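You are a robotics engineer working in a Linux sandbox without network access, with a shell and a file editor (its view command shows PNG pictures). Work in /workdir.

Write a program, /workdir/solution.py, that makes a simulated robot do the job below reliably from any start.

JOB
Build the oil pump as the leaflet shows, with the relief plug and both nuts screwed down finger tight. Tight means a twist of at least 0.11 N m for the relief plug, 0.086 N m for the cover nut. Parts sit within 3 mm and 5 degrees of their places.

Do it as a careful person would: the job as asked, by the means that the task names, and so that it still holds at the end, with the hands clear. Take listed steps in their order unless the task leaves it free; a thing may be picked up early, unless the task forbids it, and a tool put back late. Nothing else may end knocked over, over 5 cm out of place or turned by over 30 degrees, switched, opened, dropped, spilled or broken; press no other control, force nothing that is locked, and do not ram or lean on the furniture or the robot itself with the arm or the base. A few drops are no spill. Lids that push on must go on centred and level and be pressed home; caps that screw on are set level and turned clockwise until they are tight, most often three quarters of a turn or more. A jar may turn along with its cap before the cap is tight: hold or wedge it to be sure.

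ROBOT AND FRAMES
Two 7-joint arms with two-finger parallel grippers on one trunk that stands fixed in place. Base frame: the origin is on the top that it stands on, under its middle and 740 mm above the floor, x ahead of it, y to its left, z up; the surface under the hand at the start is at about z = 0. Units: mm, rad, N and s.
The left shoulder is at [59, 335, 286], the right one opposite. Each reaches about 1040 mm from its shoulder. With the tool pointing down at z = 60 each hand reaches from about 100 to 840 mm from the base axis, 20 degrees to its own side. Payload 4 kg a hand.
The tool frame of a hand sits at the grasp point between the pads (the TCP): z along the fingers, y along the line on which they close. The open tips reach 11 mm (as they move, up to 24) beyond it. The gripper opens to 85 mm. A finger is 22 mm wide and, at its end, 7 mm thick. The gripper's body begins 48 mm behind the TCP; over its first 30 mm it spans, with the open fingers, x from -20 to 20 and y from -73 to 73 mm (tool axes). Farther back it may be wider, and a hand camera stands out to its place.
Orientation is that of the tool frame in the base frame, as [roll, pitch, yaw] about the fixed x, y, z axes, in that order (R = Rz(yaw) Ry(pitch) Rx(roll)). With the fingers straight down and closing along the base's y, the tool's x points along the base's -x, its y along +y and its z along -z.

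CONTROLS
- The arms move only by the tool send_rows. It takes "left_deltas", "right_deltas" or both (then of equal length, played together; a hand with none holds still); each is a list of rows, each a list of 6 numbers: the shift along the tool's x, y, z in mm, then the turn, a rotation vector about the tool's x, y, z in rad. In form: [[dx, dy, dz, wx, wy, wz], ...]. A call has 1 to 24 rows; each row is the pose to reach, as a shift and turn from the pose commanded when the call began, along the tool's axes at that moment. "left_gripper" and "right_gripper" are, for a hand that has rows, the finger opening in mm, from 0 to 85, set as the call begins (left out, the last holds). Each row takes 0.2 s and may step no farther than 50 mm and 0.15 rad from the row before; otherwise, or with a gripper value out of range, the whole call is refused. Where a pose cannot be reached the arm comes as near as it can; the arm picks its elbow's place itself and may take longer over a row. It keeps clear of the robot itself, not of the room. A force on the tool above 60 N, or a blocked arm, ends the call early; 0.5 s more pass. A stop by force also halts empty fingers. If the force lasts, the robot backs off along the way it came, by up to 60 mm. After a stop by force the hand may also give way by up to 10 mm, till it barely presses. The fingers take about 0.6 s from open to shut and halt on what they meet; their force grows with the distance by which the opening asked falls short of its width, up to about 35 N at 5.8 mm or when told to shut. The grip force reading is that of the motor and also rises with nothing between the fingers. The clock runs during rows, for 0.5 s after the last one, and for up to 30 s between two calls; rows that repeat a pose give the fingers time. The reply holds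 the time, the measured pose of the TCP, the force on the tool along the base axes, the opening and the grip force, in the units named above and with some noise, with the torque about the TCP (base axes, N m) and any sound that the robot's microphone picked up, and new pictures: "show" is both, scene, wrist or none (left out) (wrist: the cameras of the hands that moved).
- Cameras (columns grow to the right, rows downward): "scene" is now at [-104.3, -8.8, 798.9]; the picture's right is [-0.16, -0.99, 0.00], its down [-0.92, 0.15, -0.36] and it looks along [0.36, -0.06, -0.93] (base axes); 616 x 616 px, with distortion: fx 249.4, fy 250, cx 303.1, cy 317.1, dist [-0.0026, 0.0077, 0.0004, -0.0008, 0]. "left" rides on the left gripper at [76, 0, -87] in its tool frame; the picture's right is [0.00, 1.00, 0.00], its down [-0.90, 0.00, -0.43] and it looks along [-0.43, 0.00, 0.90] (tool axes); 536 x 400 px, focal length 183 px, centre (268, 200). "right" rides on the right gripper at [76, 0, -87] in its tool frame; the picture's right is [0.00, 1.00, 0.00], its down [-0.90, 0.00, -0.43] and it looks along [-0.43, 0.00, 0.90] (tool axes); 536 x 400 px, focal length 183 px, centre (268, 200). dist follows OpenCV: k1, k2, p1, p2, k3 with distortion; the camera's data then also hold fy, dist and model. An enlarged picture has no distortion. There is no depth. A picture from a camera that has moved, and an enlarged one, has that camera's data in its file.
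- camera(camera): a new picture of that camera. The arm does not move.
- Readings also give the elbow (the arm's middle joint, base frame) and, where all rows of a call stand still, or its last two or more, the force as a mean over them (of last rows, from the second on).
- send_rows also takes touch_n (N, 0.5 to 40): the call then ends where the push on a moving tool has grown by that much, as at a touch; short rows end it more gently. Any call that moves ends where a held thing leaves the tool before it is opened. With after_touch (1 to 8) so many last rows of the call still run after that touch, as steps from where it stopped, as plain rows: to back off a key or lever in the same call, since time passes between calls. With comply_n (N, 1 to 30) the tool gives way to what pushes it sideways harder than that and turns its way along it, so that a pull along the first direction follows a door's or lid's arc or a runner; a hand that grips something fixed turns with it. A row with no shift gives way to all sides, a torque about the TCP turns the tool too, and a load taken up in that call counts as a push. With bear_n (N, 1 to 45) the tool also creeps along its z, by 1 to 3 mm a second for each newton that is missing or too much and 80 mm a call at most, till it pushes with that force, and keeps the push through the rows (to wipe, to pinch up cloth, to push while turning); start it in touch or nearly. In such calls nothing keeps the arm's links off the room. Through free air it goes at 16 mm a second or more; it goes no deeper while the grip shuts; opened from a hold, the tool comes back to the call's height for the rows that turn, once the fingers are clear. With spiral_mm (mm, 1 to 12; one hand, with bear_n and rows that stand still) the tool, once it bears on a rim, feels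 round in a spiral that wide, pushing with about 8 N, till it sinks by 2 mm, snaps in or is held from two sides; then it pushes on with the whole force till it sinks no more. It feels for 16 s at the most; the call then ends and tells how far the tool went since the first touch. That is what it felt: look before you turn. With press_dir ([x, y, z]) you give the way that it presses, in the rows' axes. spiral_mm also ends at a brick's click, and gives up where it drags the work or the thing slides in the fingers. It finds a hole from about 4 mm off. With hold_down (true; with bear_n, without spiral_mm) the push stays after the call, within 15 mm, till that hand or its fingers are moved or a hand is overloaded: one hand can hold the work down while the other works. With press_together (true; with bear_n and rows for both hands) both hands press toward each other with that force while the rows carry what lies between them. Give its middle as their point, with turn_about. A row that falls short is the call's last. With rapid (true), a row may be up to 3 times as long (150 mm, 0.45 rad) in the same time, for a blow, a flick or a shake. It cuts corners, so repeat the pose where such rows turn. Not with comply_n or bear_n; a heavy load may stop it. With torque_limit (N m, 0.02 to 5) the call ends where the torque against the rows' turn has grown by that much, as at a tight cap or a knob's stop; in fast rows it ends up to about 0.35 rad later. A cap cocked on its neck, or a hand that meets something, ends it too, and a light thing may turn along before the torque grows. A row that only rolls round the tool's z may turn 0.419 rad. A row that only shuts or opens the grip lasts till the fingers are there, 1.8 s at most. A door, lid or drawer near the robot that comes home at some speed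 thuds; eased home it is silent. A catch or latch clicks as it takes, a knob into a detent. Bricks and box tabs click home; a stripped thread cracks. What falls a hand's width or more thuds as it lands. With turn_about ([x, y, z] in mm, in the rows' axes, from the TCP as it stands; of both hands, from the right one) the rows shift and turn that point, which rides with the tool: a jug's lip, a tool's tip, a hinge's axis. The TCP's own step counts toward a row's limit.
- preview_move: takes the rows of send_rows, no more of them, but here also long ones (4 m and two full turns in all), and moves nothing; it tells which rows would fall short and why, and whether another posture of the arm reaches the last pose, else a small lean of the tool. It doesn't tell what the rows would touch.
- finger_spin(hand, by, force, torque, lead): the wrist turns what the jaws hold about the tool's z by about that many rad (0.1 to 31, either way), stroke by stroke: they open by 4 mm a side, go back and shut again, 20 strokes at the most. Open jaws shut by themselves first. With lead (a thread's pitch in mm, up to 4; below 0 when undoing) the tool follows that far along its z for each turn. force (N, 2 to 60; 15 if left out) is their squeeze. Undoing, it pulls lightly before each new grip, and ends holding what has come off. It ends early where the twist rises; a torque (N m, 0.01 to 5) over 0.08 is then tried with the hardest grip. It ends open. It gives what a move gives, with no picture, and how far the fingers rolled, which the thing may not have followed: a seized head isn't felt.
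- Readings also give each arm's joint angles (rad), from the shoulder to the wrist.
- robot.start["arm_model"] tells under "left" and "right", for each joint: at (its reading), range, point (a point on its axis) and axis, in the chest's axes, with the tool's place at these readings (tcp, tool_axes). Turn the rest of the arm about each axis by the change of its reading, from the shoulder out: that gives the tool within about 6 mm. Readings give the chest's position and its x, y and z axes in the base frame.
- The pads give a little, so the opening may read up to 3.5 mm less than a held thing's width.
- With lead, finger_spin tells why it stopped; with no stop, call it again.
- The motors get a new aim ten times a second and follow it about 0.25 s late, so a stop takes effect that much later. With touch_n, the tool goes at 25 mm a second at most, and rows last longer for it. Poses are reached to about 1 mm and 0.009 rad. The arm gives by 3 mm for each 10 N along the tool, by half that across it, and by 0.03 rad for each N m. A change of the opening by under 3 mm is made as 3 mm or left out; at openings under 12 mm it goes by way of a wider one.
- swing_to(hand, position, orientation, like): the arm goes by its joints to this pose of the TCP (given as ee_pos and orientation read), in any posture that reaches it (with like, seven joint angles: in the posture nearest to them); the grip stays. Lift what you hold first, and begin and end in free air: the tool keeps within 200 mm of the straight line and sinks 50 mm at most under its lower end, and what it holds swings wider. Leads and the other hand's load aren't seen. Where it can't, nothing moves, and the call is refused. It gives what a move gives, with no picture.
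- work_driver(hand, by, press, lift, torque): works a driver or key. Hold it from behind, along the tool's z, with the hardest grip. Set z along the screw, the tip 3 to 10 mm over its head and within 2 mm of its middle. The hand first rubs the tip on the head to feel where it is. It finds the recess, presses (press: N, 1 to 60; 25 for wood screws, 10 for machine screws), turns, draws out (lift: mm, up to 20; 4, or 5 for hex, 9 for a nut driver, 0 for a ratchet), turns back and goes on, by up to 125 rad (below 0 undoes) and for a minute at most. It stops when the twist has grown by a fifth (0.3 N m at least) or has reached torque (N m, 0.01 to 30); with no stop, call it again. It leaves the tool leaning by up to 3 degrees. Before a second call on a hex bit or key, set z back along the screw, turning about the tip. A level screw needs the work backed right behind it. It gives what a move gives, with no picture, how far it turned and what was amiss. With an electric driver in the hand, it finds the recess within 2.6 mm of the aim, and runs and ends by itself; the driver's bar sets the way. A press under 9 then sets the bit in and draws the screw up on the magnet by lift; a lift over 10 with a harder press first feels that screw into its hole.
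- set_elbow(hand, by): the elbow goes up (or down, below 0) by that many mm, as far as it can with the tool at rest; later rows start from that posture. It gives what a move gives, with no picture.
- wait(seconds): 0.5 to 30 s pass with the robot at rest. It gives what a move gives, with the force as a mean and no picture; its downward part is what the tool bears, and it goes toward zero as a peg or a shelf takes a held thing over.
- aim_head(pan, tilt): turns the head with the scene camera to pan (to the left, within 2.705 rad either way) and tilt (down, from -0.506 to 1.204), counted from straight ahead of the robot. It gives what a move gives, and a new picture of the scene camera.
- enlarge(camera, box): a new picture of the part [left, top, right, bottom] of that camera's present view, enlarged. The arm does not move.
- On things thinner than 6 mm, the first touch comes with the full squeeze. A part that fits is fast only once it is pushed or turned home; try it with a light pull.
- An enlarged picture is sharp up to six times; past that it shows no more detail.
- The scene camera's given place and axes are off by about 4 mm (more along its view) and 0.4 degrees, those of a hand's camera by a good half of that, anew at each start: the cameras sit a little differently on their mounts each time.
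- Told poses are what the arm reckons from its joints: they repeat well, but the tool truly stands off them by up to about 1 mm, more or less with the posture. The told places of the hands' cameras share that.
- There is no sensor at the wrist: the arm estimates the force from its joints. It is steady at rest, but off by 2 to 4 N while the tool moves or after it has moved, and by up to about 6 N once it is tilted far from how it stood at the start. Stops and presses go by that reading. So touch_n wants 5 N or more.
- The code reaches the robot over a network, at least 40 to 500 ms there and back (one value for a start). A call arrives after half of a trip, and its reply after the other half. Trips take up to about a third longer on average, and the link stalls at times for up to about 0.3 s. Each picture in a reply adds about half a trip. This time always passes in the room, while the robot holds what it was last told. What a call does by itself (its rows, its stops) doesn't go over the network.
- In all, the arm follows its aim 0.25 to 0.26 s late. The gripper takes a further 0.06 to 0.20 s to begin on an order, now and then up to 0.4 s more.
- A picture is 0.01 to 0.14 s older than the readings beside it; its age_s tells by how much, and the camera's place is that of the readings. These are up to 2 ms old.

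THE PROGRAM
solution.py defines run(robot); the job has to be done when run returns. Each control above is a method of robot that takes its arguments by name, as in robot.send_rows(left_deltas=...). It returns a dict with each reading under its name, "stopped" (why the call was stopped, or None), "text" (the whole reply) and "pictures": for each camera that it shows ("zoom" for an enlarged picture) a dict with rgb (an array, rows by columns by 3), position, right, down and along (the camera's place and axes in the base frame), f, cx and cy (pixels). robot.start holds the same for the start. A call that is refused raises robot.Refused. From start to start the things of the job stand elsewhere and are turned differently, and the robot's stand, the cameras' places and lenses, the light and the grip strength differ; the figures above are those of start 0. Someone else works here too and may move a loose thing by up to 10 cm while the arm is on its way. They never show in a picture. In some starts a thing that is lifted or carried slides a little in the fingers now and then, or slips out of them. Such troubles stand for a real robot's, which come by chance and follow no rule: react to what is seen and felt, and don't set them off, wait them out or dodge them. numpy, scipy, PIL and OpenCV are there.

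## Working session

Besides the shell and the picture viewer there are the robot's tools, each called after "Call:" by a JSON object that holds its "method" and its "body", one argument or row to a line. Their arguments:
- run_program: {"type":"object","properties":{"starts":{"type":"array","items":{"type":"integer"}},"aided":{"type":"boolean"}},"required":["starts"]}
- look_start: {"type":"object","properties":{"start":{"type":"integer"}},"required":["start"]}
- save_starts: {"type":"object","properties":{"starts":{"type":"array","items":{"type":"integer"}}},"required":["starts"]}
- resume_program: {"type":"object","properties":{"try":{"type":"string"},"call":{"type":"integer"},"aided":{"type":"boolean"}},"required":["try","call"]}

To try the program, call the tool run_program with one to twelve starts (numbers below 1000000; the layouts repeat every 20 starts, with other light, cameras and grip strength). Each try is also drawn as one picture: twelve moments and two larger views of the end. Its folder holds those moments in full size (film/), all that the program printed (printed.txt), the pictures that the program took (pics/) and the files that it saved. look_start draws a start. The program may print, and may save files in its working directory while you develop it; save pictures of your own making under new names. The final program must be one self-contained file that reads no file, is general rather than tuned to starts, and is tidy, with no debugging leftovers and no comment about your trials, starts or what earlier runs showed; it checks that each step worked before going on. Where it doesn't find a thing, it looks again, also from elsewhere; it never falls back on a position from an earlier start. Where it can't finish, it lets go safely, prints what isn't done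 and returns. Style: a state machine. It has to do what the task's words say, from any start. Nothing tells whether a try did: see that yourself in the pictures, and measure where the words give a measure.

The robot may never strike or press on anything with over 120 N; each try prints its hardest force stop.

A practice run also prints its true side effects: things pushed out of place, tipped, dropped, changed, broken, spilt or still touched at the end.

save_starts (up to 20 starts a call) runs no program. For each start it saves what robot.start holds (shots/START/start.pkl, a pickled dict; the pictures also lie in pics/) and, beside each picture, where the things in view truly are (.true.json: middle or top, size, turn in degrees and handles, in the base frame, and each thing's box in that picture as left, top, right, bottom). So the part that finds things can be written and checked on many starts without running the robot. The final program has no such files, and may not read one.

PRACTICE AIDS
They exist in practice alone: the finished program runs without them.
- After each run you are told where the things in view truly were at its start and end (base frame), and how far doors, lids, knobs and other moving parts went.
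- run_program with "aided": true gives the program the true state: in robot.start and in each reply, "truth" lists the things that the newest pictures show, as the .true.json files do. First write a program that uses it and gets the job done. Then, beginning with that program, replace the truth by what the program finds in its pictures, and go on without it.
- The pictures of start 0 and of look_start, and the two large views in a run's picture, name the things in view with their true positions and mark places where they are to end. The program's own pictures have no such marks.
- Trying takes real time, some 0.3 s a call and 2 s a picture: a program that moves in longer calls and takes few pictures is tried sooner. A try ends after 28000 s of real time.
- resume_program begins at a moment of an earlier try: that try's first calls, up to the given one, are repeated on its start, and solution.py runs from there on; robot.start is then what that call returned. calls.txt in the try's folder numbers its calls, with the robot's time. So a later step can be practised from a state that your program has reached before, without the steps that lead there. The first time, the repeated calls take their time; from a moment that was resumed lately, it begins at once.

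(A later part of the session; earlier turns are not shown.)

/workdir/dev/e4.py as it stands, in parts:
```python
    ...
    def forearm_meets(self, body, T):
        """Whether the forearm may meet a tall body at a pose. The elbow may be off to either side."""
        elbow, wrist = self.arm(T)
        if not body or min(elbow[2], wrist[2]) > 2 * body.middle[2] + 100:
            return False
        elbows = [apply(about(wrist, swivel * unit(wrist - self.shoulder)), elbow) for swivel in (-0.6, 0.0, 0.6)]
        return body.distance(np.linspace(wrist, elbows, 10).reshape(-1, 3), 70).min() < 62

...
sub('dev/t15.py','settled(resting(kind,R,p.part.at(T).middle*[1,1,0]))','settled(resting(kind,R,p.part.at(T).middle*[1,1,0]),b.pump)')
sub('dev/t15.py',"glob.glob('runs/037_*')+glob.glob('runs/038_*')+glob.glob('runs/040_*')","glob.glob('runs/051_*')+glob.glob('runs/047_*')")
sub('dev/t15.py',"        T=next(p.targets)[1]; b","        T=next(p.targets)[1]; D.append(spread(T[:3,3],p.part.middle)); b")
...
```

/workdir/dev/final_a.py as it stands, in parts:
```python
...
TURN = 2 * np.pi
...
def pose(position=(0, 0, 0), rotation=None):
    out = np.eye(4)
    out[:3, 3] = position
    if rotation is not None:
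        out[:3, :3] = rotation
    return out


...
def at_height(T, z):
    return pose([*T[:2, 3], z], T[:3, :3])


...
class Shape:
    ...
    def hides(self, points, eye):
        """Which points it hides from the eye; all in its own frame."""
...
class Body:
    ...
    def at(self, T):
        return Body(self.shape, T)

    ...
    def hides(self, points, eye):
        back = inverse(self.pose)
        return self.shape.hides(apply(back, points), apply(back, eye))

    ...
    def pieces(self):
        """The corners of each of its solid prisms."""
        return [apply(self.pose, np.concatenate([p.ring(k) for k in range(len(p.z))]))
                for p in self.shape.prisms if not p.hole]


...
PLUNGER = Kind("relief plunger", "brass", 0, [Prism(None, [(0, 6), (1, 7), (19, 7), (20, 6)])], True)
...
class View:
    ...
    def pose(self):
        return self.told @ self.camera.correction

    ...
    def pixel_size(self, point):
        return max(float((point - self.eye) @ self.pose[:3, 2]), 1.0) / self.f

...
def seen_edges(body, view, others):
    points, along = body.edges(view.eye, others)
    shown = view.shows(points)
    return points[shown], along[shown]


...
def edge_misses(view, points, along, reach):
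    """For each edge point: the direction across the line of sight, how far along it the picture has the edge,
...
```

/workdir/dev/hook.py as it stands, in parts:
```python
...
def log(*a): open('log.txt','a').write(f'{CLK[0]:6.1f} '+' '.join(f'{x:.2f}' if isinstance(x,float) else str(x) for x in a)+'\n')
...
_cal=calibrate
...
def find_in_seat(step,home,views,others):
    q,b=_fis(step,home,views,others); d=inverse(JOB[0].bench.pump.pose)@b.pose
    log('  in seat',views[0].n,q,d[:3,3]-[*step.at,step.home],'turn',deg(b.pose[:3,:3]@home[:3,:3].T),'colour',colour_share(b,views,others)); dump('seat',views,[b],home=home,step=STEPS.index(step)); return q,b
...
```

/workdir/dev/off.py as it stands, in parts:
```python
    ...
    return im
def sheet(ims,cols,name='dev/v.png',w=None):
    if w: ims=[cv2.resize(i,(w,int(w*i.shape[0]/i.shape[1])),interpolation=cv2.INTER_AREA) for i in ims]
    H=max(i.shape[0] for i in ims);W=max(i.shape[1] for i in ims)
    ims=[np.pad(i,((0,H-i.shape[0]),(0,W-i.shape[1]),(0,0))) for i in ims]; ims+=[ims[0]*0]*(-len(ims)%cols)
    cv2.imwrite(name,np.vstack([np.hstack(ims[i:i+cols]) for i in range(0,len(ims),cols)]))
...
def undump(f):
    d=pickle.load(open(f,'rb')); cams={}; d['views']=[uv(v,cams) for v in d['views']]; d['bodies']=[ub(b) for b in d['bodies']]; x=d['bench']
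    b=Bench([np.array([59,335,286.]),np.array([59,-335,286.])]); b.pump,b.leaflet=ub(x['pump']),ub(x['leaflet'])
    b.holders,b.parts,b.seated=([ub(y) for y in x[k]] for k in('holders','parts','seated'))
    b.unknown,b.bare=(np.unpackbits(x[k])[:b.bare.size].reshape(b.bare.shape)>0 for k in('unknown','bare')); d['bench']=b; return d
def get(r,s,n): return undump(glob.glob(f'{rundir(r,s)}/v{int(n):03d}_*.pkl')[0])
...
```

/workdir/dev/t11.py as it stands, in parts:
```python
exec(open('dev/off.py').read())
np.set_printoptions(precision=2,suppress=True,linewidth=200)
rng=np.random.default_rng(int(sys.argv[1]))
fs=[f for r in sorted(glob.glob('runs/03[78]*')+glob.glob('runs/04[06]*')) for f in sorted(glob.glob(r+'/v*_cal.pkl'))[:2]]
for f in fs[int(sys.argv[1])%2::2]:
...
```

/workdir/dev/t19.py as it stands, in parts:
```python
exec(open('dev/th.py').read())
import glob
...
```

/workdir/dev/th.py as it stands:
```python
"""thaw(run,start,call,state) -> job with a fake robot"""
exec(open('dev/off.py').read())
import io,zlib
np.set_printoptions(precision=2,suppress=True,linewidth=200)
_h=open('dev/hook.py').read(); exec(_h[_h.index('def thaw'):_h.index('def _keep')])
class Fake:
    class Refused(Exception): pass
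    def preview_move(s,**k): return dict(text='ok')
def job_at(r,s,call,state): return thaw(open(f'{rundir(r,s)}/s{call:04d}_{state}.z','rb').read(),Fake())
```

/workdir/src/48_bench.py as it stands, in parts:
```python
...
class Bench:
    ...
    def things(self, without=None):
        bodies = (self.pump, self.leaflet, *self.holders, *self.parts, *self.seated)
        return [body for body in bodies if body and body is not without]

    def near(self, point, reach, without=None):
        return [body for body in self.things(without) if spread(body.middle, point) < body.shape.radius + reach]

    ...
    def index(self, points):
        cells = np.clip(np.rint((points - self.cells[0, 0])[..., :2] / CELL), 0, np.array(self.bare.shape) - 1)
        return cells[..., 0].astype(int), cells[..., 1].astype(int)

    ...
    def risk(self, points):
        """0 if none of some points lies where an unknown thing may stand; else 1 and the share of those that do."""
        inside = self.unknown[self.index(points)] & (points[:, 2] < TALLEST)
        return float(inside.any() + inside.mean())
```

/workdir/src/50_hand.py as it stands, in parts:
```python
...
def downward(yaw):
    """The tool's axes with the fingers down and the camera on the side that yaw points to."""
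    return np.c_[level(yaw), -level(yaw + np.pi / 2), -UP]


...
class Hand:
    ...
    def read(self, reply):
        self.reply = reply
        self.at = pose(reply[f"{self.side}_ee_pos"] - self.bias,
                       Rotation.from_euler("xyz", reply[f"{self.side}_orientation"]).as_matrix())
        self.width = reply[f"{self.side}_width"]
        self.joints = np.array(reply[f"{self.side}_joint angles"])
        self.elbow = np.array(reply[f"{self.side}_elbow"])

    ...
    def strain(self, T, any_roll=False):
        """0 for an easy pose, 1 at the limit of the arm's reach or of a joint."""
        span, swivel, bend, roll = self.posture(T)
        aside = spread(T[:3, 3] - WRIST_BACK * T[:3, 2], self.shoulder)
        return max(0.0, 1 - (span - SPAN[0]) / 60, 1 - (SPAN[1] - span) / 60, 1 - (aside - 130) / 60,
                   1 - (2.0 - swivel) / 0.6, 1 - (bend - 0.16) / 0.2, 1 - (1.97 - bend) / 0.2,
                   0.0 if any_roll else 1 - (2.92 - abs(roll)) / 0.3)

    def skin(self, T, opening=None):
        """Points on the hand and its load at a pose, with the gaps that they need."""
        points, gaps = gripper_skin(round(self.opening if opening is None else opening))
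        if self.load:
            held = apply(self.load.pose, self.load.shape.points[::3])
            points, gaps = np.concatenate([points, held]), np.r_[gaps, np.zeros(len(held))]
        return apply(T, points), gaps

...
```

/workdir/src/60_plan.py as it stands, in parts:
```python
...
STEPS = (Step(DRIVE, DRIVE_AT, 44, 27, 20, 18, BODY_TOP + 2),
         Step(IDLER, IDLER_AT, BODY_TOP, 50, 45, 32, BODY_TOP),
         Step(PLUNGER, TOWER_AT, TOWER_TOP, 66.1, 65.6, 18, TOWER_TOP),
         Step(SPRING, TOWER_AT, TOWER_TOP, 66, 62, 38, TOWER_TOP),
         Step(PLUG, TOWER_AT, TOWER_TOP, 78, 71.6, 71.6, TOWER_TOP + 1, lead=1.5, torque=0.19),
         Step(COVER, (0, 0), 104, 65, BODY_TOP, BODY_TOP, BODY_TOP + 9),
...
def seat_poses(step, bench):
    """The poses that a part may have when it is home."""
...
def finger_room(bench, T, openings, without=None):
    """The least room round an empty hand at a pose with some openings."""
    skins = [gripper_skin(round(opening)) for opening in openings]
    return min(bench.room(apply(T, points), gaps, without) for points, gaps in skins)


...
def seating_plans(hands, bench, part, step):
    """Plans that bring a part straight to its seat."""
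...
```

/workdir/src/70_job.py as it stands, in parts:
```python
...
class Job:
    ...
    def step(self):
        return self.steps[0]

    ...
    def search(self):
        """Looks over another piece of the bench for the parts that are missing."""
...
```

Call:
{"method": "run_program", "body": {
  "starts": [249,246,243]
}}

```text
start 249: the program ran to its end; ended at 1109 s after 543 calls; force stops 0; side effects: none; picture: runs/054_start249/film.png
truly, at the start (base frame, mm): drive gear middle [334.0, 230.0, 43.0], turned 134.0 degrees; idler gear middle [380.0, 400.0, 13.0], turned -82.0 degrees; relief plunger middle [76.0, 44.0, 10.0], turned -158.0 degrees; relief spring middle [315.0, 120.0, 16.0], turned 11.0 degrees; pump cover middle [351.0, 531.0, 14.0], turned 111.0 degrees; relief plug middle [266.0, 176.0, 23.0], turned 68.0 degrees; cover nut middle [100.0, 199.0, 8.0], turned 114.0 degrees; cover nut middle [284.0, -79.0, 6.0], turned -172.0 degrees; leaflet middle [496.0, 120.0, 133.0], turned -93.0 degrees; pump gear holder middle [195.0, 445.0, 13.0], turned -90.0 degrees; oil filter middle [580.0, 630.0, 55.0], turned -90.0 degrees; relief valve holder middle [195.0, 15.0, 11.0], turned -90.0 degrees; engine oil bottle middle [570.0, 750.0, 112.0], turned -82.0 degrees
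truly, at the end (base frame, mm): drive gear middle [200.0, 247.0, 61.0], turned 151.0 degrees; idler gear middle [200.0, 213.0, 45.0], turned -132.0 degrees; relief plunger middle [220.0, -161.0, 10.0], turned -135.0 degrees; relief spring middle [315.0, 120.0, 16.0], turned 11.0 degrees; pump cover middle [351.0, 531.0, 14.0], turned 111.0 degrees; relief plug middle [266.0, 176.0, 23.0], turned 68.0 degrees; cover nut middle [100.0, 199.0, 8.0], turned 114.0 degrees; cover nut middle [284.0, -79.0, 6.0], turned -172.0 degrees; pump gear holder middle [195.0, 445.0, 13.0], turned -90.0 degrees
Not done: relief plunger, relief spring, relief plug, pump cover, cover nut, cover nut.
clock 1109 views 138 real 1454

start 246: the program ran to its end; ended at 1212 s after 410 calls; force stops 0; side effects: none; picture: runs/054_start246/film.png
truly, at the start (base frame, mm): drive gear middle [330.0, 391.0, 43.0], turned -72.0 degrees; idler gear middle [395.0, 358.0, 13.0], turned 90.0 degrees; relief plunger middle [124.0, 72.0, 10.0], turned -37.0 degrees; relief spring middle [107.0, 186.0, 16.0], turned -52.0 degrees; pump cover middle [387.0, 231.0, 14.0], turned -61.0 degrees; relief plug middle [273.0, -147.0, 11.0], turned 70.0 degrees; cover nut middle [157.0, -210.0, 6.0], turned -74.0 degrees; engine oil bottle middle [570.0, 650.0, 112.0], turned -82.0 degrees; oil filter middle [580.0, 530.0, 55.0], turned -90.0 degrees; leaflet middle [430.0, -88.0, 133.0], turned -83.0 degrees; copper grease can middle [570.0, 880.0, 108.0], turned -105.0 degrees; relief valve holder middle [167.0, -68.0, 11.0], turned -83.0 degrees
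truly, at the end (base frame, mm): drive gear middle [200.0, 147.0, 61.0], turned -131.0 degrees; idler gear middle [200.0, 113.0, 45.0], turned 40.0 degrees; pump cover middle [321.0, 226.0, 21.0], turned -75.0 degrees; relief plug middle [266.0, 130.0, 82.0], turned 91.0 degrees; cover nut middle [224.0, 78.0, 71.0], turned -45.0 degrees; cover nut middle [176.0, 182.0, 71.0], turned -135.0 degrees
Trouble: the idler gear is not where it was
Trouble: the right hand was stopped on its way: stopped in row 10 (right hand): the held thing left the tool; the commanded pose is now the measured one
The pump is built.
clock 1212 views 94 real 1755

start 243: the program ran to its end; ended at 1462 s after 600 calls; force stops 0; side effects: none; picture: runs/054_start243/film.png
truly, at the start (base frame, mm): drive gear middle [221.0, -193.0, 43.0], turned 60.0 degrees; idler gear middle [147.0, -58.0, 13.0], turned -161.0 degrees; relief plunger middle [426.0, -181.0, 10.0], turned 152.0 degrees; relief spring middle [353.0, -147.0, 28.0], turned -82.0 degrees; pump cover middle [422.0, 90.0, 14.0], turned 39.0 degrees; relief plug middle [375.0, -204.0, 23.0], turned -40.0 degrees; cover nut middle [361.0, -68.0, 6.0], turned -52.0 degrees; leaflet middle [594.0, -357.0, 133.0], turned -82.0 degrees; relief valve holder middle [295.0, -385.0, 11.0], turned -90.0 degrees; oil filter middle [680.0, 230.0, 55.0], turned -90.0 degrees; brake cleaner can middle [680.0, -700.0, 108.0], turned -70.0 degrees
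truly, at the end (base frame, mm): drive gear middle [300.0, -153.0, 61.0], turned 52.0 degrees; relief plunger middle [366.0, -170.0, 28.0], turned 145.0 degrees; relief spring middle [365.0, -170.0, 54.0], turned -166.0 degrees; pump cover middle [299.0, -170.0, 71.0], turned -90.0 degrees; relief plug middle [366.0, -170.0, 82.0], turned 1.0 degrees; cover nut middle [324.0, -222.0, 71.0], turned -70.0 degrees; cover nut middle [276.0, -118.0, 71.0], turned 64.0 degrees
Trouble: there is no way to take the relief spring as it lies
Trouble: there is no way to take the relief spring as it lies
Trouble: something is in the way under the cover nut
Trouble: something is in the way under the cover nut
The pump is built.
clock 1462 views 184 real 2166
```

```bash
cd /workdir; echo == 246; grep -n -E "TROUBLE|in seat|plan |CHECK|RECOVER" runs/054_start246/log.txt | cut -c1-170; echo == 249; grep -E "TROUBLE|plan |spot " runs/054_start249/log.txt | cut -c1-150 | head -32; ls runs/054_start249/*choose.z | head -8
```

```text
== 246
64: 292.7   plan left seat gear [329.69 392.19  43.  ] t0 lean 0.00 w 12 26.00 tips 42.00
90: 344.6 CHECK drive gear left
91: 348.4    travel left CHECK [226. 164. 139.] [239. 170. 224.] [ 0.35 -0.05 -0.36  2.2  -0.01  0.99 -1.23] [ 41. 343. 706.] off 8
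92: 352.4    travel left CHECK [239. 170. 224.] [223. 108. 224.] [ 0.47  0.05 -0.48  2.11  0.03  0.99  0.07] [ 79. 327. 706.] off 10
93: 352.4   in seat 55 0.75 [-0.26 -0.03 -1.12] turn [0.2  0.02 0.95] colour 1.00
95: 352.4   plan left seat gear [394.81 359.27  12.5 ] t0 lean 0.00 w 38.40 52.40 tips 15.00
99: 358.9 TROUBLE grasp Trouble('the idler gear is not where it was')
100: 358.9 RECOVER idler gear left
101: 362.9    travel left RECOVER [396. 360.  84.] [219. 560. 429.] [-0.55 -0.09  0.38  1.55  0.03  1.68  1.82] [ 26. 316. 705.] off 17
111: 386.1   plan left seat gear [312.34 308.76  12.5 ] t0 lean 0.00 w 38.40 52.40 tips 16.50
127: 412.6 CHECK idler gear left
128: 416.0    travel left CHECK [200. 113. 132.] [201. 114. 188.] [ 0.72  0.06 -0.28  2.24  0.02  0.84 -2.05] [ 81. 319. 706.] off 9
129: 421.0    travel left CHECK [201. 114. 188.] [224.  75. 188.] [ 0.55  0.19 -0.51  2.11  0.12  0.87 -0.08] [127. 296. 700.] off 35
130: 421.0   in seat 64 0.72 [ 0.21  0.35 -0.45] turn [ 0.16  0.08 -0.9 ] colour 1.00
132: 421.0   plan left seat plunger [124.31  72.62  10.  ] t0 lean 0.00 w 14 28.00 tips 14.50
157: 454.4 CHECK relief plunger left
158: 457.6    travel left CHECK [265. 130. 150.] [200.  93. 173.] [ 0.83  0.13 -0.23  2.22  0.04  0.79 -1.61] [101. 293. 703.] off 14
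159: 460.7    travel left CHECK [200.  93. 173.] [265. 130. 215.] [ 0.35  0.09 -0.45  2.1   0.05  0.96 -0.83] [ 97. 323. 705.] off 17
160: 460.7   in seat 68 0.84 [-0.06 -0.06 -0.61] turn [-0.01 -0.09 -0.  ] colour 1.00
162: 460.7   plan right seat spring [107.15 186.49  16.  ] t0 lean 0.00 w 13 27.00 tips 20.00
181: 498.4 CHECK relief spring right
182: 501.9    travel right CHECK [266. 131. 147.] [332.  92. 202.] [ 0.74  0.59 -0.42  1.46  0.26  1.16  1.4 ] [ 234. -178.  638.] off 63
183: 504.9    travel right CHECK [332.  92. 202.] [266. 131. 214.] [ 0.81  0.61 -0.57  1.42  0.34  1.21  1.72] [ 228. -162.  633.] off 83
184: 504.9   in seat 72 0.70 [-0.09 -0.59  3.22] turn [ 0.16 -0.42  0.  ] colour 1.00
186: 504.9   plan right seat plug [ 273.93 -146.     10.4 ] t0 lean 0.00 w 22 36.00 tips 10.60
212: 653.3 CHECK relief plug right
213: 656.3    travel right CHECK [266. 131. 150.] [305. 153. 225.] [ 1.08  0.61 -0.04  1.26  0.03  1.26 -0.59] [ 180. -120.  630.] off 9
214: 660.4    travel right CHECK [305. 153. 225.] [244. 170. 225.] [ 0.98  0.63 -0.43  1.29  0.26  1.27  0.68] [ 203. -128.  626.] off 62
215: 660.4   in seat 76 0.88 [-0.02 -0.05 -1.13] turn [0.19 0.12 0.72] colour 1.00
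217: 660.4   plan right seat cover [387.34 232.49  14.  ] t0 lean 0.00 w 26 40.00 tips 11.50
225: 673.5 TROUBLE carry Trouble('the right hand was stopped on its way: stopped in row 10 (right hand): the held thing left the tool; the commanded pose is now the measu
226: 673.5 RECOVER pump cover right
227: 678.7    travel right RECOVER [264. 183. 166.] [ 219. -560.  431.] [ 0.03 -0.16  0.83  1.56  0.12  1.69  1.71] [  -3. -339.  702.] off 59
229: 681.9 CHECK pump cover None
231: 691.5    travel left CHECK [220. 560. 430.] [201. 148. 219.] [ 0.9  -0.07 -0.    2.24 -0.01  0.97  0.15] [ 45. 357. 706.] off 1
232: 697.9    travel left CHECK [201. 148. 219.] [200. 147. 221.] [ 0.69 -0.07 -0.2   2.23 -0.02  0.98 -2.45] [ 40. 353. 706.] off 6
233: 697.9   in seat 79 0.79 [-0.08  0.11 -8.44] turn [-0.02  0.09 -0.02] colour 1.00
235: 697.9   plan left seat nut [ 157.84 -209.59    6.  ] t0 lean 0.00 w 13.10 27.10 tips 3.35
264: 918.2 CHECK cover nut left
265: 921.6    travel left CHECK [224.  79. 138.] [185.  56. 211.] [ 0.21  0.26 -1.09  2.06  0.27  0.98  1.17] [161. 317. 694.] off 85
266: 925.6    travel left CHECK [185.  56. 211.] [246.  40. 211.] [ 0.47  0.26 -0.65  1.95  0.19  0.99 -0.15] [158. 288. 693.] off 58
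267: 925.6   in seat 83 0.78 [ 0.18 -0.01 -0.21] turn [ 0.09 -0.01 58.23] colour 1.00
269: 925.6   plan left STAGE nut [89.13 18.44  6.  ] t0 lean 30.00 w 13.10 27.10 tips 3.12
287: 967.6   plan right seat nut [261.32  -0.77   6.  ] t0 lean 0.00 w 13.10 27.10 tips 3.35
318:1193.6 CHECK cover nut right
319:1197.0    travel right CHECK [176. 182. 137.] [199. 144. 211.] [ 1.52  0.53  0.37  1.5  -0.2   1.16 -2.17] [  77. -117.  648.] off 46
320:1201.0    travel right CHECK [199. 144. 211.] [215. 205. 211.] [ 1.27  0.66 -0.03  1.22  0.02  1.26 -0.79] [141. -84. 618.] off 7
321:1201.0   in seat 92 0.88 [ 0.23  0.12 -0.4 ] turn [ 0.34  0.27 60.22] colour 1.00
== 249
 146.7   spot 17 cover [350.91 529.88   8.  ] 0.89 -> cover [351.3  532.19  14.  ] t0 0.79
 166.3   spot 24 gear [372.05 391.84  25.  ] 0.98 -> gear [380.57 400.4   12.5 ] t0 0.68
 189.7   spot 28 gear [336.48 231.02  25.  ] 1.00 -> gear [334.18 230.15  43.  ] t0 0.76
 213.8   spot 31 plunger [274.89 180.12  12.  ] 1.00 -> plug [266.12 176.18  22.4 ] t0 0.86
 232.3   spot 34 spring [316.26 119.87  15.  ] 0.95 -> spring [315.2  120.01  16.  ] t0 0.79
 255.3   spot 37 plunger [ 99.38 198.39  12.  ] 0.95 -> nut [100.85 199.44   7.53] t100 0.76
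 273.3   spot 40 plunger [280.67 -78.78  12.  ] 0.90 -> nut [284.05 -78.7    6.  ] t0 0.82
 303.0   spot 43 plunger [76.86 49.42 12.  ] 0.45 -> plunger [76.14 44.74 10.  ] t0 0.69
 303.0   plan right seat gear [334.18 230.15  43.  ] t0 lean 0.00 w 12 26.00 tips 42.00
 353.8   plan left seat gear [380.57 400.4   12.5 ] t0 lean 15.00 w 38.40 52.40 tips 14.97
 413.2   plan left STAGE plunger [76.14 44.74 10.  ] t0 lean 30.00 w 14 28.00 tips 4.57
 466.6   spot 58 plunger [ 220. -160.   10.] 2.00 -> plunger [ 220.52 -160.26   10.  ] t0 0.79
 466.6   plan left STAGE plunger [ 220.52 -160.26   10.  ] t0 lean 0.00 w 14 28.00 tips 4.00
 507.6   spot 63 plunger [ 220. -160.   10.] 2.00 -> plunger [ 219.5  -160.04   10.  ] t0 0.78
 507.6   plan left STAGE plunger [ 219.5  -160.04   10.  ] t0 lean 0.00 w 14 28.00 tips 4.00
 548.4   spot 68 plunger [ 220. -160.   10.] 2.00 -> plunger [ 220.25 -159.9    10.  ] t0 0.79
 548.4   plan left STAGE plunger [ 220.25 -159.9    10.  ] t0 lean 0.00 w 14 28.00 tips 4.00
 584.7   spot 73 plunger [ 220. -160.   10.] 2.00 -> plunger [ 220.   -159.88   10.  ] t0 0.74
 584.7   plan left STAGE plunger [ 220.   -159.88   10.  ] t0 lean 0.00 w 14 28.00 tips 4.00
 627.2   spot 78 plunger [ 220. -160.   10.] 2.00 -> plunger [ 219.89 -159.35   10.  ] t0 0.79
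 627.2   plan left STAGE plunger [ 219.89 -159.35   10.  ] t0 lean 0.00 w 14 28.00 tips 4.00
 669.9   spot 83 plunger [ 220. -160.   10.] 2.00 -> plunger [ 219.18 -160.1    10.  ] t0 0.79
 669.9   plan left STAGE plunger [ 219.18 -160.1    10.  ] t0 lean 0.00 w 14 28.00 tips 4.00
 710.9   spot 88 plunger [ 220. -160.   10.] 2.00 -> plunger [ 219.55 -159.76   10.  ] t0 0.81
 710.9   plan left STAGE plunger [ 219.55 -159.76   10.  ] t0 lean 0.00 w 14 28.00 tips 4.00
 751.5   spot 93 plunger [ 220. -160.   10.] 2.00 -> plunger [ 219.45 -160.2    10.  ] t0 0.82
 751.5   plan left STAGE plunger [ 219.45 -160.2    10.  ] t0 lean 0.00 w 14 28.00 tips 4.00
 788.3   spot 98 plunger [ 220. -160.   10.] 2.00 -> plunger [ 219.44 -159.77   10.  ] t0 0.88
 788.3   plan left STAGE plunger [ 219.44 -159.77   10.  ] t0 lean 0.00 w 14 28.00 tips 4.00
 830.7   spot 103 plunger [ 220. -160.   10.] 2.00 -> plunger [ 219.62 -159.67   10.  ] t0 0.75
 830.7   plan left STAGE plunger [ 219.62 -159.67   10.  ] t0 lean 0.00 w 14 28.00 tips 4.00
 879.4   spot 108 plunger [ 220. -160.   10.] 2.00 -> plunger [ 219.41 -159.58   10.  ] t0 0.79
runs/054_start249/s0132_choose.z
runs/054_start249/s0154_choose.z
runs/054_start249/s0180_choose.z
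runs/054_start249/s0201_choose.z
runs/054_start249/s0223_choose.z
runs/054_start249/s0245_choose.z
runs/054_start249/s0266_choose.z
runs/054_start249/s0288_choose.z
```

```bash
cd /workdir && echo == 243; grep -E "TROUBLE|plan |spot |DRAG c|DRAG r|touch_n foot" runs/054_start243/log.txt | sed -e 's/err \[[^]]*\] \[[^]]*\]//' -e 's/  */ /g' | cut -c1-150 | tail -75
```

```text
== 243
 112.2 spot 17 cover [420.45 88.89 8. ] 0.94 -> cover [422.93 89.47 14. ] t0 0.80
 124.9 spot 20 plunger [356.57 -67.42 12. ] 1.00 -> nut [361.38 -68.29 6. ] t0 0.82
 147.8 spot 27 plunger [ 386.87 -208.26 12. ] 1.00 -> plug [ 374.95 -203.56 22.4 ] t0 0.81
 166.5 spot 34 gear [ 221.4 -193.11 25. ] 0.94 -> gear [ 221.05 -192.92 43. ] t0 0.72
 184.3 spot 37 gear [143.2 -58.1 25. ] 0.89 -> gear [147.38 -57.95 12.5 ] t0 0.72
 206.3 spot 40 plunger [ 429.48 -182.28 12. ] 0.84 -> plunger [ 425.62 -181.62 10. ] t0 0.89
 247.1 spot 54 plunger [ 196.75 -437.02 12. ] 0.87 -> nut [ 195.39 -442.67 6. ] t0 0.81
 268.6 spot 59 spring [ 362.1 -217.93 28. ] 1.00 -> None 
 283.3 spot 65 spring [ 361.97 -121.93 28. ] 1.00 -> spring [ 352.96 -146.58 28. ] t0 0.83
 283.3 plan right seat gear [ 221.05 -192.92 43. ] t0 lean 15.00 w 12 26.00 tips 41.08
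 317.1 plan right seat gear [147.38 -57.95 12.5 ] t0 lean 0.00 w 38.40 52.40 tips 16.50
 354.1 plan right seat plunger [ 425.62 -181.62 10. ] t0 lean 0.00 w 14 28.00 tips 14.50
 394.4 plan right seat plunger [ 425.63 -181.8 9.9 ] t0 lean 0.15 w 14 28.00 tips 14.50
 394.4 DRAG relief spring right
 440.1 spot 86 spring [ 346.62 -122.91 28. ] 2.00 -> spring [ 362.02 -138. 18.25] t90 0.60
 440.1 plan right seat plunger [ 425.63 -181.8 9.9 ] t0 lean 0.15 w 14 28.00 tips 14.50
 440.1 DRAG relief spring right
 496.3 spot 93 spring [ 365.64 -124.48 18.25] 2.00 -> None 
 541.1 spot 108 spring [ 362.1 -217.93 28. ] 1.00 -> None 
 557.1 spot 114 spring [ 361.97 -121.93 28. ] 1.00 -> spring [ 365.99 -119.64 18.39] t89 0.60
 557.1 plan right STAGE spring [ 365.99 -119.64 18.39] t89 lean 45.56 w 13 27.00 tips 9.99
 577.8 send 5 touch_n foot [-129.22 200.05 32.34] w 12.20 F [-0.4 0.3 0.5] 
 593.7 spot 123 spring [500. -40. 16.] 2.00 -> spring [499.55 -39.74 16. ] t0 0.88
 593.7 plan right seat spring [499.55 -39.74 16. ] t0 lean 0.00 w 13 27.00 tips 20.00
 621.5 plan right STAGE plug [ 374.95 -203.56 22.4 ] t0 lean 15.00 w 22 36.00 tips 6.42
 650.3 send 5 touch_n foot [-129.81 199.67 0.43] w 22.00 F [-1.5 0.6 0.1] 
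 664.6 spot 138 plug [500. -40. 10.4] 2.00 -> plug [500.53 -39.74 10.4 ] t0 0.78
 664.6 plan right seat plug [500.53 -39.74 10.4 ] t0 lean 0.00 w 22 36.00 tips 10.60
 823.7 plan right seat cover [422.93 89.47 14. ] t0 lean 0.00 w 26 40.00 tips 11.50
 861.4 plan right seat nut [361.38 -68.29 6. ] t0 lean 0.00 w 13.10 27.10 tips 3.35
1083.9 plan right STAGE nut [ 195.39 -442.67 6. ] t0 lean 30.00 w 13.10 27.10 tips 3.12
1100.1 send 5 touch_n foot [149.06 120.97 11.96] w 12.90 F [-1.4 -0.5 -1.6] stopped in row 3 (right hand): TOUCH
1100.1 TROUBLE set_down Trouble('something is in the way under the cover nut')
1106.1 send 5 touch_n foot [ 273.33 -106.05 0.8 ] w 12.90 F [-2.7 0.1 -1.1] 
1142.7 spot 162 nut [ 194.89 -443.15 5.8 ] 2.00 -> nut [ 195.29 -443.95 6. ] t0 0.79
1142.7 plan right STAGE nut [ 195.29 -443.95 6. ] t0 lean 30.00 w 13.10 27.10 tips 3.12
1163.0 send 6 touch_n foot [149.62 119.37 10.02] w 12.90 F [-1.4 0.5 -1.7] stopped in row 4 (right hand): TOUCH
1163.0 TROUBLE set_down Trouble('something is in the way under the cover nut')
1169.2 send 6 touch_n foot [ 273.98 -105.03 0.56] w 12.90 F [-1.3 -0.2 -1.6] 
1191.2 spot 168 nut [ 195.09 -443.87 5.95] 2.00 -> nut [ 195.52 -444.83 6. ] t0 0.83
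1191.2 plan right STAGE nut [ 195.52 -444.83 6. ] t0 lean 30.00 w 13.10 27.10 tips 3.12
1211.6 send 5 touch_n foot [150.17 120.67 1.78] w 12.90 F [-3.4 -0.1 2. ] 
1231.9 spot 173 nut [ 420. -320. 6.] 2.00 -> nut [ 421.41 -320.01 6. ] t0 0.83
1231.9 plan right seat nut [ 421.41 -320.01 6. ] t0 lean 0.00 w 13.10 27.10 tips 3.35
```

```bash
cd /workdir && cat > dev/t20.py <<'EOF'
exec(open('dev/th.py').read())
for r,s,c in ((54,249,201),):
    j=job_at(r,s,c,'choose'); b=j.bench; step=j.step
    part=[p for p in b.parts if p.shape is PLUNGER][0]
    print(part.middle,'leaflet',b.leaflet.middle,'unknown',b.unknown.mean(),[(h.middle) for h in b.holders])
    rk=[(h,0.) for h in j.hands]
    print([(round(c,1),pp.hand.side) for c,pp in itertools.islice(seating_plans(rk,b,part,step),5)])
    for h in j.hands:
        out=[]
        for k in range(12):
            T=b.pump.pose@pose([*step.at,105],downward(k*TURN/12))
            out.append('%.2f%s%s/%.0f'%(h.strain(T),'F' if h.forearm_meets(b.leaflet,T) else '','R' if b.risk(h.skin(T,21)[0]) else '',finger_room(b,T,[22],part)))
        print(h.side,' '.join(out))
    u=b.cells[b.unknown]; near=u[np.linalg.norm(u-b.pump.middle*[1,1,0],axis=1)<220]; print(len(near),near.min(0),near.max(0))
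    im=np.dstack([b.unknown*255,b.bare*120,b.bare*120]).astype(np.uint8)
    for x in b.things():
        for pc in x.pieces():
            i,k=b.index(pc); cv2.polylines(im,[cv2.convexHull(np.c_[k,i].astype(np.int32))],True,(255,255,255),1)
    cv2.imwrite('dev/v.png',cv2.resize(im[::-1,::-1][60:240,60:330],None,fx=3,fy=3,interpolation=cv2.INTER_NEAREST))
EOF
python dev/t20.py
```

```text
[ 220.52 -160.26   10.  ] leaflet [499.34 117.77 132.5 ] unknown 0.6652674363912283 [array([194.3 ,  15.34,  11.  ]), array([195.3 , 445.32,  13.  ])]
[(np.float64(6.6), 'left'), (np.float64(6.6), 'left'), (np.float64(6.6), 'left'), (np.float64(6.6), 'left'), (np.float64(6.6), 'left')]
left 0.88/2 0.88/2 0.88/2 0.88/2 0.88/2 0.88/2 0.88/2 0.88/2 1.57/2 0.88/2 0.88/2 0.88/2
right 0.59/2 0.00/2 0.00/2 0.00/2 0.00/2 0.00/2 0.00/2 0.00/2 0.00/2 0.00/2 0.00/2 1.14/2Traceback (most recent call last):
  File "/workdir/dev/t20.py", line 14, in <module>
    u=b.cells[b.unknown]; near=u[np.linalg.norm(u-b.pump.middle*[1,1,0],axis=1)<220]; print(len(near),near.min(0),near.max(0))
                                                                                                      ~~~~~~~~^^^
    return umr_minimum(a, axis, None, out, keepdims, initial, where)
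ValueError: zero-size array to reduction operation minimum which has no identity
```

```bash
cd /workdir && cat > dev/t21.py <<'EOF'
"""seat check on full and on empty seats"""
exec(open('dev/off.py').read())
np.set_printoptions(precision=2,suppress=True,linewidth=200)
part_of=int(sys.argv[1])
dirs=sorted(glob.glob('runs/052_*')+glob.glob('runs/054_*')+glob.glob('runs/051_*'))[part_of::2]
def hidden_support(part,views,bench):
    hits=[np.zeros(10)]
    for body in [bench.pump]+bench.seated:
        rest=[o for o in [bench.pump]+bench.seated if o is not body]
        for v in views:
            P,A=seen_edges(body,v,rest); k=part.hides(P,v.eye); P,A=P[k],A[k]
            if len(P):
                size=v.pixel_size(body.middle); _,miss,w=edge_misses(v,P,A,2.5*size+0.3); hits.append(w*np.exp(-0.5*(miss/(0.2+0.8*size))**2))
    return np.concatenate(hits).mean()
for dd in dirs:
    out=[]
    for f in sorted(glob.glob(dd+'/v*_seat.pkl')+glob.glob(dd+'/v*_cal.pkl')[1:2]):
        d=undump(f); b=d['bench']; k=d.get('step',-1)
        tests=[(k,'full')]*(k in(0,1,5))+[({-1:0,0:1,1:5}[k],'EMPTY')] if k in(-1,0,1) else [(5,'full')]*(k==5)
        for t,tag in tests:
            step=STEPS[t]
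            if tag=='EMPTY' and k>=0: b.seated.append(d['bodies'][0].at(at_height(d['bodies'][0].pose,STEPS[k].home)))
            home=d['home'] if tag=='full' else seat_poses(step,b)[0]
            views=d['views'][:2]
            q,p=find_in_seat(step,home,views,b.things())
            out.append('%s %s q%.2f z%+.1f h%.2f'%(step.kind.name.split()[-1 if t==5 else 0][:5],tag[0],q,p.pose[2,3]-step.home,hidden_support(p.at(at_height(p.pose,max(p.pose[2,3],step.home))),views,b)))
    print(dd[5:],' | '.join(out),flush=True)
EOF
(timeout 560 python dev/t21.py 0 > /tmp/a0.txt 2>&1 & timeout 560 python dev/t21.py 1 > /tmp/a1.txt 2>&1; wait; cat /tmp/a0.txt /tmp/a1.txt)
```

```text
051_start202 drive E q0.22 z+6.8 h0.62 | drive f q0.66 z-0.6 h0.12 | idler E q0.25 z+0.8 h0.46 | idler f q0.72 z-1.3 h0.23 | cover E q0.25 z-0.7 h0.61 | cover f q0.76 z-0.3 h0.16
051_start206 drive E q0.19 z+1.6 h0.54 | drive f q0.67 z-0.7 h0.14 | idler E q0.23 z+1.1 h0.61 | idler f q0.72 z-0.3 h0.17 | cover E q0.63 z-7.9 h0.68 | cover f q0.87 z+0.3 h0.16
051_start210 drive E q0.22 z+4.1 h0.45 | drive f q0.71 z-0.0 h0.16 | idler E q0.26 z+1.3 h0.65 | idler f q0.71 z-0.8 h0.21 | cover E q0.62 z-8.1 h0.65 | cover f q0.85 z-0.0 h0.17
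051_start213 drive E q0.23 z+0.5 h0.69 | drive f q0.74 z+0.3 h0.15 | idler E q0.28 z-1.8 h0.68 | idler f q0.72 z-0.2 h0.20 | cover E q0.28 z-0.1 h0.72 | cover f q0.79 z+0.9 h0.14
051_start216 drive E q0.22 z+4.2 h0.50 | drive f q0.73 z-0.5 h0.12 | idler E q0.24 z-2.3 h0.71 | idler f q0.76 z-0.6 h0.18 | cover E q0.30 z+0.4 h0.74 | cover f q0.82 z+0.4 h0.11
052_start220 drive E q0.22 z+7.1 h0.78 | drive f q0.71 z-0.2 h0.13 | idler E q0.26 z-2.1 h0.61 | idler f q0.72 z-0.2 h0.18 | cover E q0.38 z-3.0 h0.71 | cover f q0.80 z+0.0 h0.12
052_start224 drive E q0.22 z+4.1 h0.39 | drive f q0.68 z+0.2 h0.10 | idler E q0.22 z+1.6 h0.63 | idler f q0.74 z-0.4 h0.29 | cover E q0.62 z-8.3 h0.70 | cover f q0.78 z-0.1 h0.14
052_start226 drive E q0.24 z+11.3 h0.53 | drive f q0.73 z+0.3 h0.13 | idler E q0.28 z-1.3 h0.73 | idler f q0.76 z-0.6 h0.16 | cover E q0.26 z-1.7 h0.72 | cover f q0.85 z+0.3 h0.14
052_start228 drive E q0.20 z-0.1 h0.26 | drive f q0.65 z-0.2 h0.14 | idler E q0.21 z-1.2 h0.54 | idler f q0.73 z-0.0 h0.23 | cover E q0.66 z-8.1 h0.70 | cover f q0.81 z+0.1 h0.15
052_start232 drive E q0.25 z+4.5 h0.49 | drive f q0.71 z+0.7 h0.15 | idler E q0.27 z-1.1 h0.52 | idler f q0.84 z-0.3 h0.28 | cover E q0.26 z-3.4 h0.82 | cover f q0.79 z+0.5 h0.13
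052_start237 drive E q0.24 z+0.9 h0.59 | drive f q0.71 z-0.3 h0.17 | idler E q0.22 z-2.1 h0.66 | idler f q0.69 z-0.4 h0.16 | cover E q0.32 z-2.7 h0.71 | cover f q0.85 z+0.4 h0.13
054_start243 drive E q0.25 z+13.9 h0.64 | drive f q0.70 z-0.8 h0.14 | idler E q0.24 z+0.7 h0.63 | idler f q0.75 z-0.8 h0.19 | cover E q0.34 z-0.5 h0.69 | cover f q0.84 z-0.2 h0.16
054_start249 drive E q0.22 z+4.0 h0.62 | drive f q0.76 z-0.7 h0.12 | idler E q0.28 z+2.2 h0.72 | idler f q0.72 z-0.8 h0.21 | cover E q0.31 z+1.1 h0.62
051_start203 drive E q0.19 z+1.7 h0.30 | drive f q0.68 z-1.0 h0.08 | idler E q0.23 z-0.2 h0.55 | idler f q0.69 z-0.8 h0.15 | cover E q0.27 z-4.1 h0.66 | cover f q0.79 z-0.2 h0.16
051_start209 drive E q0.21 z+1.0 h0.37 | drive f q0.66 z-0.6 h0.13 | idler E q0.22 z+0.6 h0.62 | idler f q0.72 z-0.9 h0.18 | cover E q0.32 z+0.1 h0.64 | cover f q0.80 z-0.1 h0.15
051_start211 drive E q0.22 z+4.3 h0.65 | drive f q0.69 z-0.6 h0.16 | idler E q0.23 z+1.3 h0.65 | idler f q0.73 z-0.6 h0.25 | cover E q0.23 z-0.4 h0.69 | cover f q0.81 z-0.4 h0.15
051_start214 drive E q0.21 z+0.3 h0.58 | drive f q0.68 z-0.5 h0.13 | idler E q0.22 z+1.1 h0.57 | idler f q0.78 z+0.4 h0.22 | cover E q0.27 z+1.0 h0.72 | cover f q0.83 z-0.1 h0.14
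051_start218 drive E q0.23 z+1.5 h0.72 | drive f q0.66 z-0.5 h0.18 | idler E q0.21 z+1.3 h0.62 | idler f q0.71 z-0.4 h0.24 | cover E q0.37 z+0.3 h0.67 | cover f q0.87 z+0.0 h0.14
052_start221 drive E q0.22 z+17.2 h0.67 | drive f q0.69 z-0.4 h0.14 | idler E q0.21 z+0.8 h0.59 | idler f q0.70 z-0.8 h0.15 | cover E q0.30 z-2.7 h0.67 | cover f q0.86 z-0.2 h0.17
052_start225 drive E q0.23 z+14.3 h0.63 | drive f q0.71 z-0.9 h0.14 | idler E q0.21 z+0.9 h0.66 | idler f q0.71 z-0.5 h0.19 | cover E q0.39 z+0.6 h0.69 | cover f q0.84 z+0.4 h0.17
052_start227 drive E q0.24 z+4.9 h0.75 | drive f q0.70 z-0.3 h0.15 | idler E q0.20 z+0.9 h0.68 | idler f q0.67 z+0.2 h0.24 | cover E q0.59 z-7.4 h0.69 | cover f q0.87 z-0.2 h0.17
052_start229 drive E q0.23 z+22.5 h0.34 | drive f q0.72 z-0.3 h0.12 | idler E q0.26 z-2.3 h0.67 | idler f q0.73 z-0.2 h0.17 | cover E q0.32 z-0.0 h0.73 | cover f q0.79 z+0.1 h0.13
052_start235 drive E q0.23 z+1.8 h0.74 | drive f q0.68 z-0.5 h0.14 | idler E q0.19 z+0.2 h0.57 | idler f q0.70 z-0.8 h0.22 | cover E q0.31 z+0.4 h0.65 | cover f q0.85 z+0.4 h0.14
052_start239 drive E q0.21 z+4.1 h0.71 | drive f q0.72 z-0.3 h0.12 | idler E q0.21 z-2.0 h0.58 | idler f q0.73 z-0.3 h0.19 | cover E q0.21 z-0.1 h0.70 | cover f q0.80 z-0.1 h0.14
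054_start246 drive E q0.23 z+3.8 h0.36 | drive f q0.75 z-1.1 h0.12 | idler E q0.22 z+1.5 h0.71 | idler f q0.72 z-0.4 h0.19 | cover E q0.36 z-0.5 h0.69 | cover f q0.79 z-8.4 h0.73
```

```bash
cd /workdir && python - <<'EOF'
import glob,re,collections,numpy as np
S=collections.defaultdict(list)
for f in sorted(glob.glob('runs/04[0-9]_*/log.txt')+glob.glob('runs/05*/log.txt')):
    L=open(f).read().splitlines(); kind=None
    for i,l in enumerate(L):
        m=re.search(r'^\s*[\d.]+ CHECK (\w+ \w+)',l)
        if m: kind=m[1]
        m=re.search(r'in seat \d+ ([\d.]+) \[([^\]]*)\].*colour ([\d.]+)',l)
        if m:
            rej=i+1<len(L) and 'not in its seat' in L[i+1]
            S[kind,rej].append((float(m[1]),float(m[2].split()[2]),float(m[3]),f[5:-8]))
for k,v in sorted(S.items()):
    a=np.array([x[:3] for x in v]); print(k,len(v),'q',np.sort(a[:,0])[:6],'max',a[:,0].max(),'z',np.sort(a[:,1])[:4],'col',np.sort(a[:,2])[[0,-1]])
    if not k[1]: print('     low:',[x for x in v if x[0]<0.55 or x[1]<-3][:8])
EOF
```

```text
('cover nut', False) 121 q [0.74 0.76 0.76 0.77 0.77 0.77] max 0.9 z [-1.2  -0.96 -0.92 -0.87] col [0.85 1.  ]
     low: []
('cover nut', True) 1 q [0.13] max 0.13 z [-0.82] col [0. 0.]
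('drive gear', False) 58 q [0.65 0.65 0.65 0.65 0.66 0.66] max 0.76 z [-1.12 -0.98 -0.89 -0.84] col [0.98 1.  ]
     low: []
('idler gear', False) 58 q [0.65 0.66 0.67 0.67 0.67 0.69] max 0.84 z [-2.5  -1.28 -0.94 -0.9 ] col [1. 1.]
     low: []
('pump cover', False) 59 q [0.76 0.76 0.78 0.78 0.79 0.79] max 0.88 z [-8.44 -1.64 -1.46 -0.86] col [1. 1.]
     low: [(0.79, -8.44, 1.0, '054_start246')]
('relief plug', False) 61 q [0.78 0.78 0.79 0.79 0.8  0.8 ] max 0.91 z [-1.32 -1.31 -1.23 -1.21] col [0.92 1.  ]
     low: []
('relief plug', True) 3 q [0.26 0.29 0.31] max 0.31 z [-2.95 -2.14  7.92] col [0.   0.03]
('relief plunger', False) 63 q [0.44 0.57 0.58 0.66 0.71 0.71] max 0.87 z [-3.42 -2.78 -2.67 -2.66] col [0.67 1.  ]
     low: [(0.84, -3.42, 1.0, '048_start191'), (0.44, 65.43, 0.67, '051_start202')]
('relief spring', False) 63 q [0.46 0.52 0.52 0.53 0.55 0.61] max 0.84 z [-2.05 -1.85 -1.77 -1.66] col [0.93 1.  ]
     low: [(0.52, 7.66, 0.98, '047_start160'), (0.53, 8.05, 0.98, '047_start160'), (0.46, 14.16, 0.98, '048_start193'), (0.52, 8.47, 0.97, '051_start209')]
```

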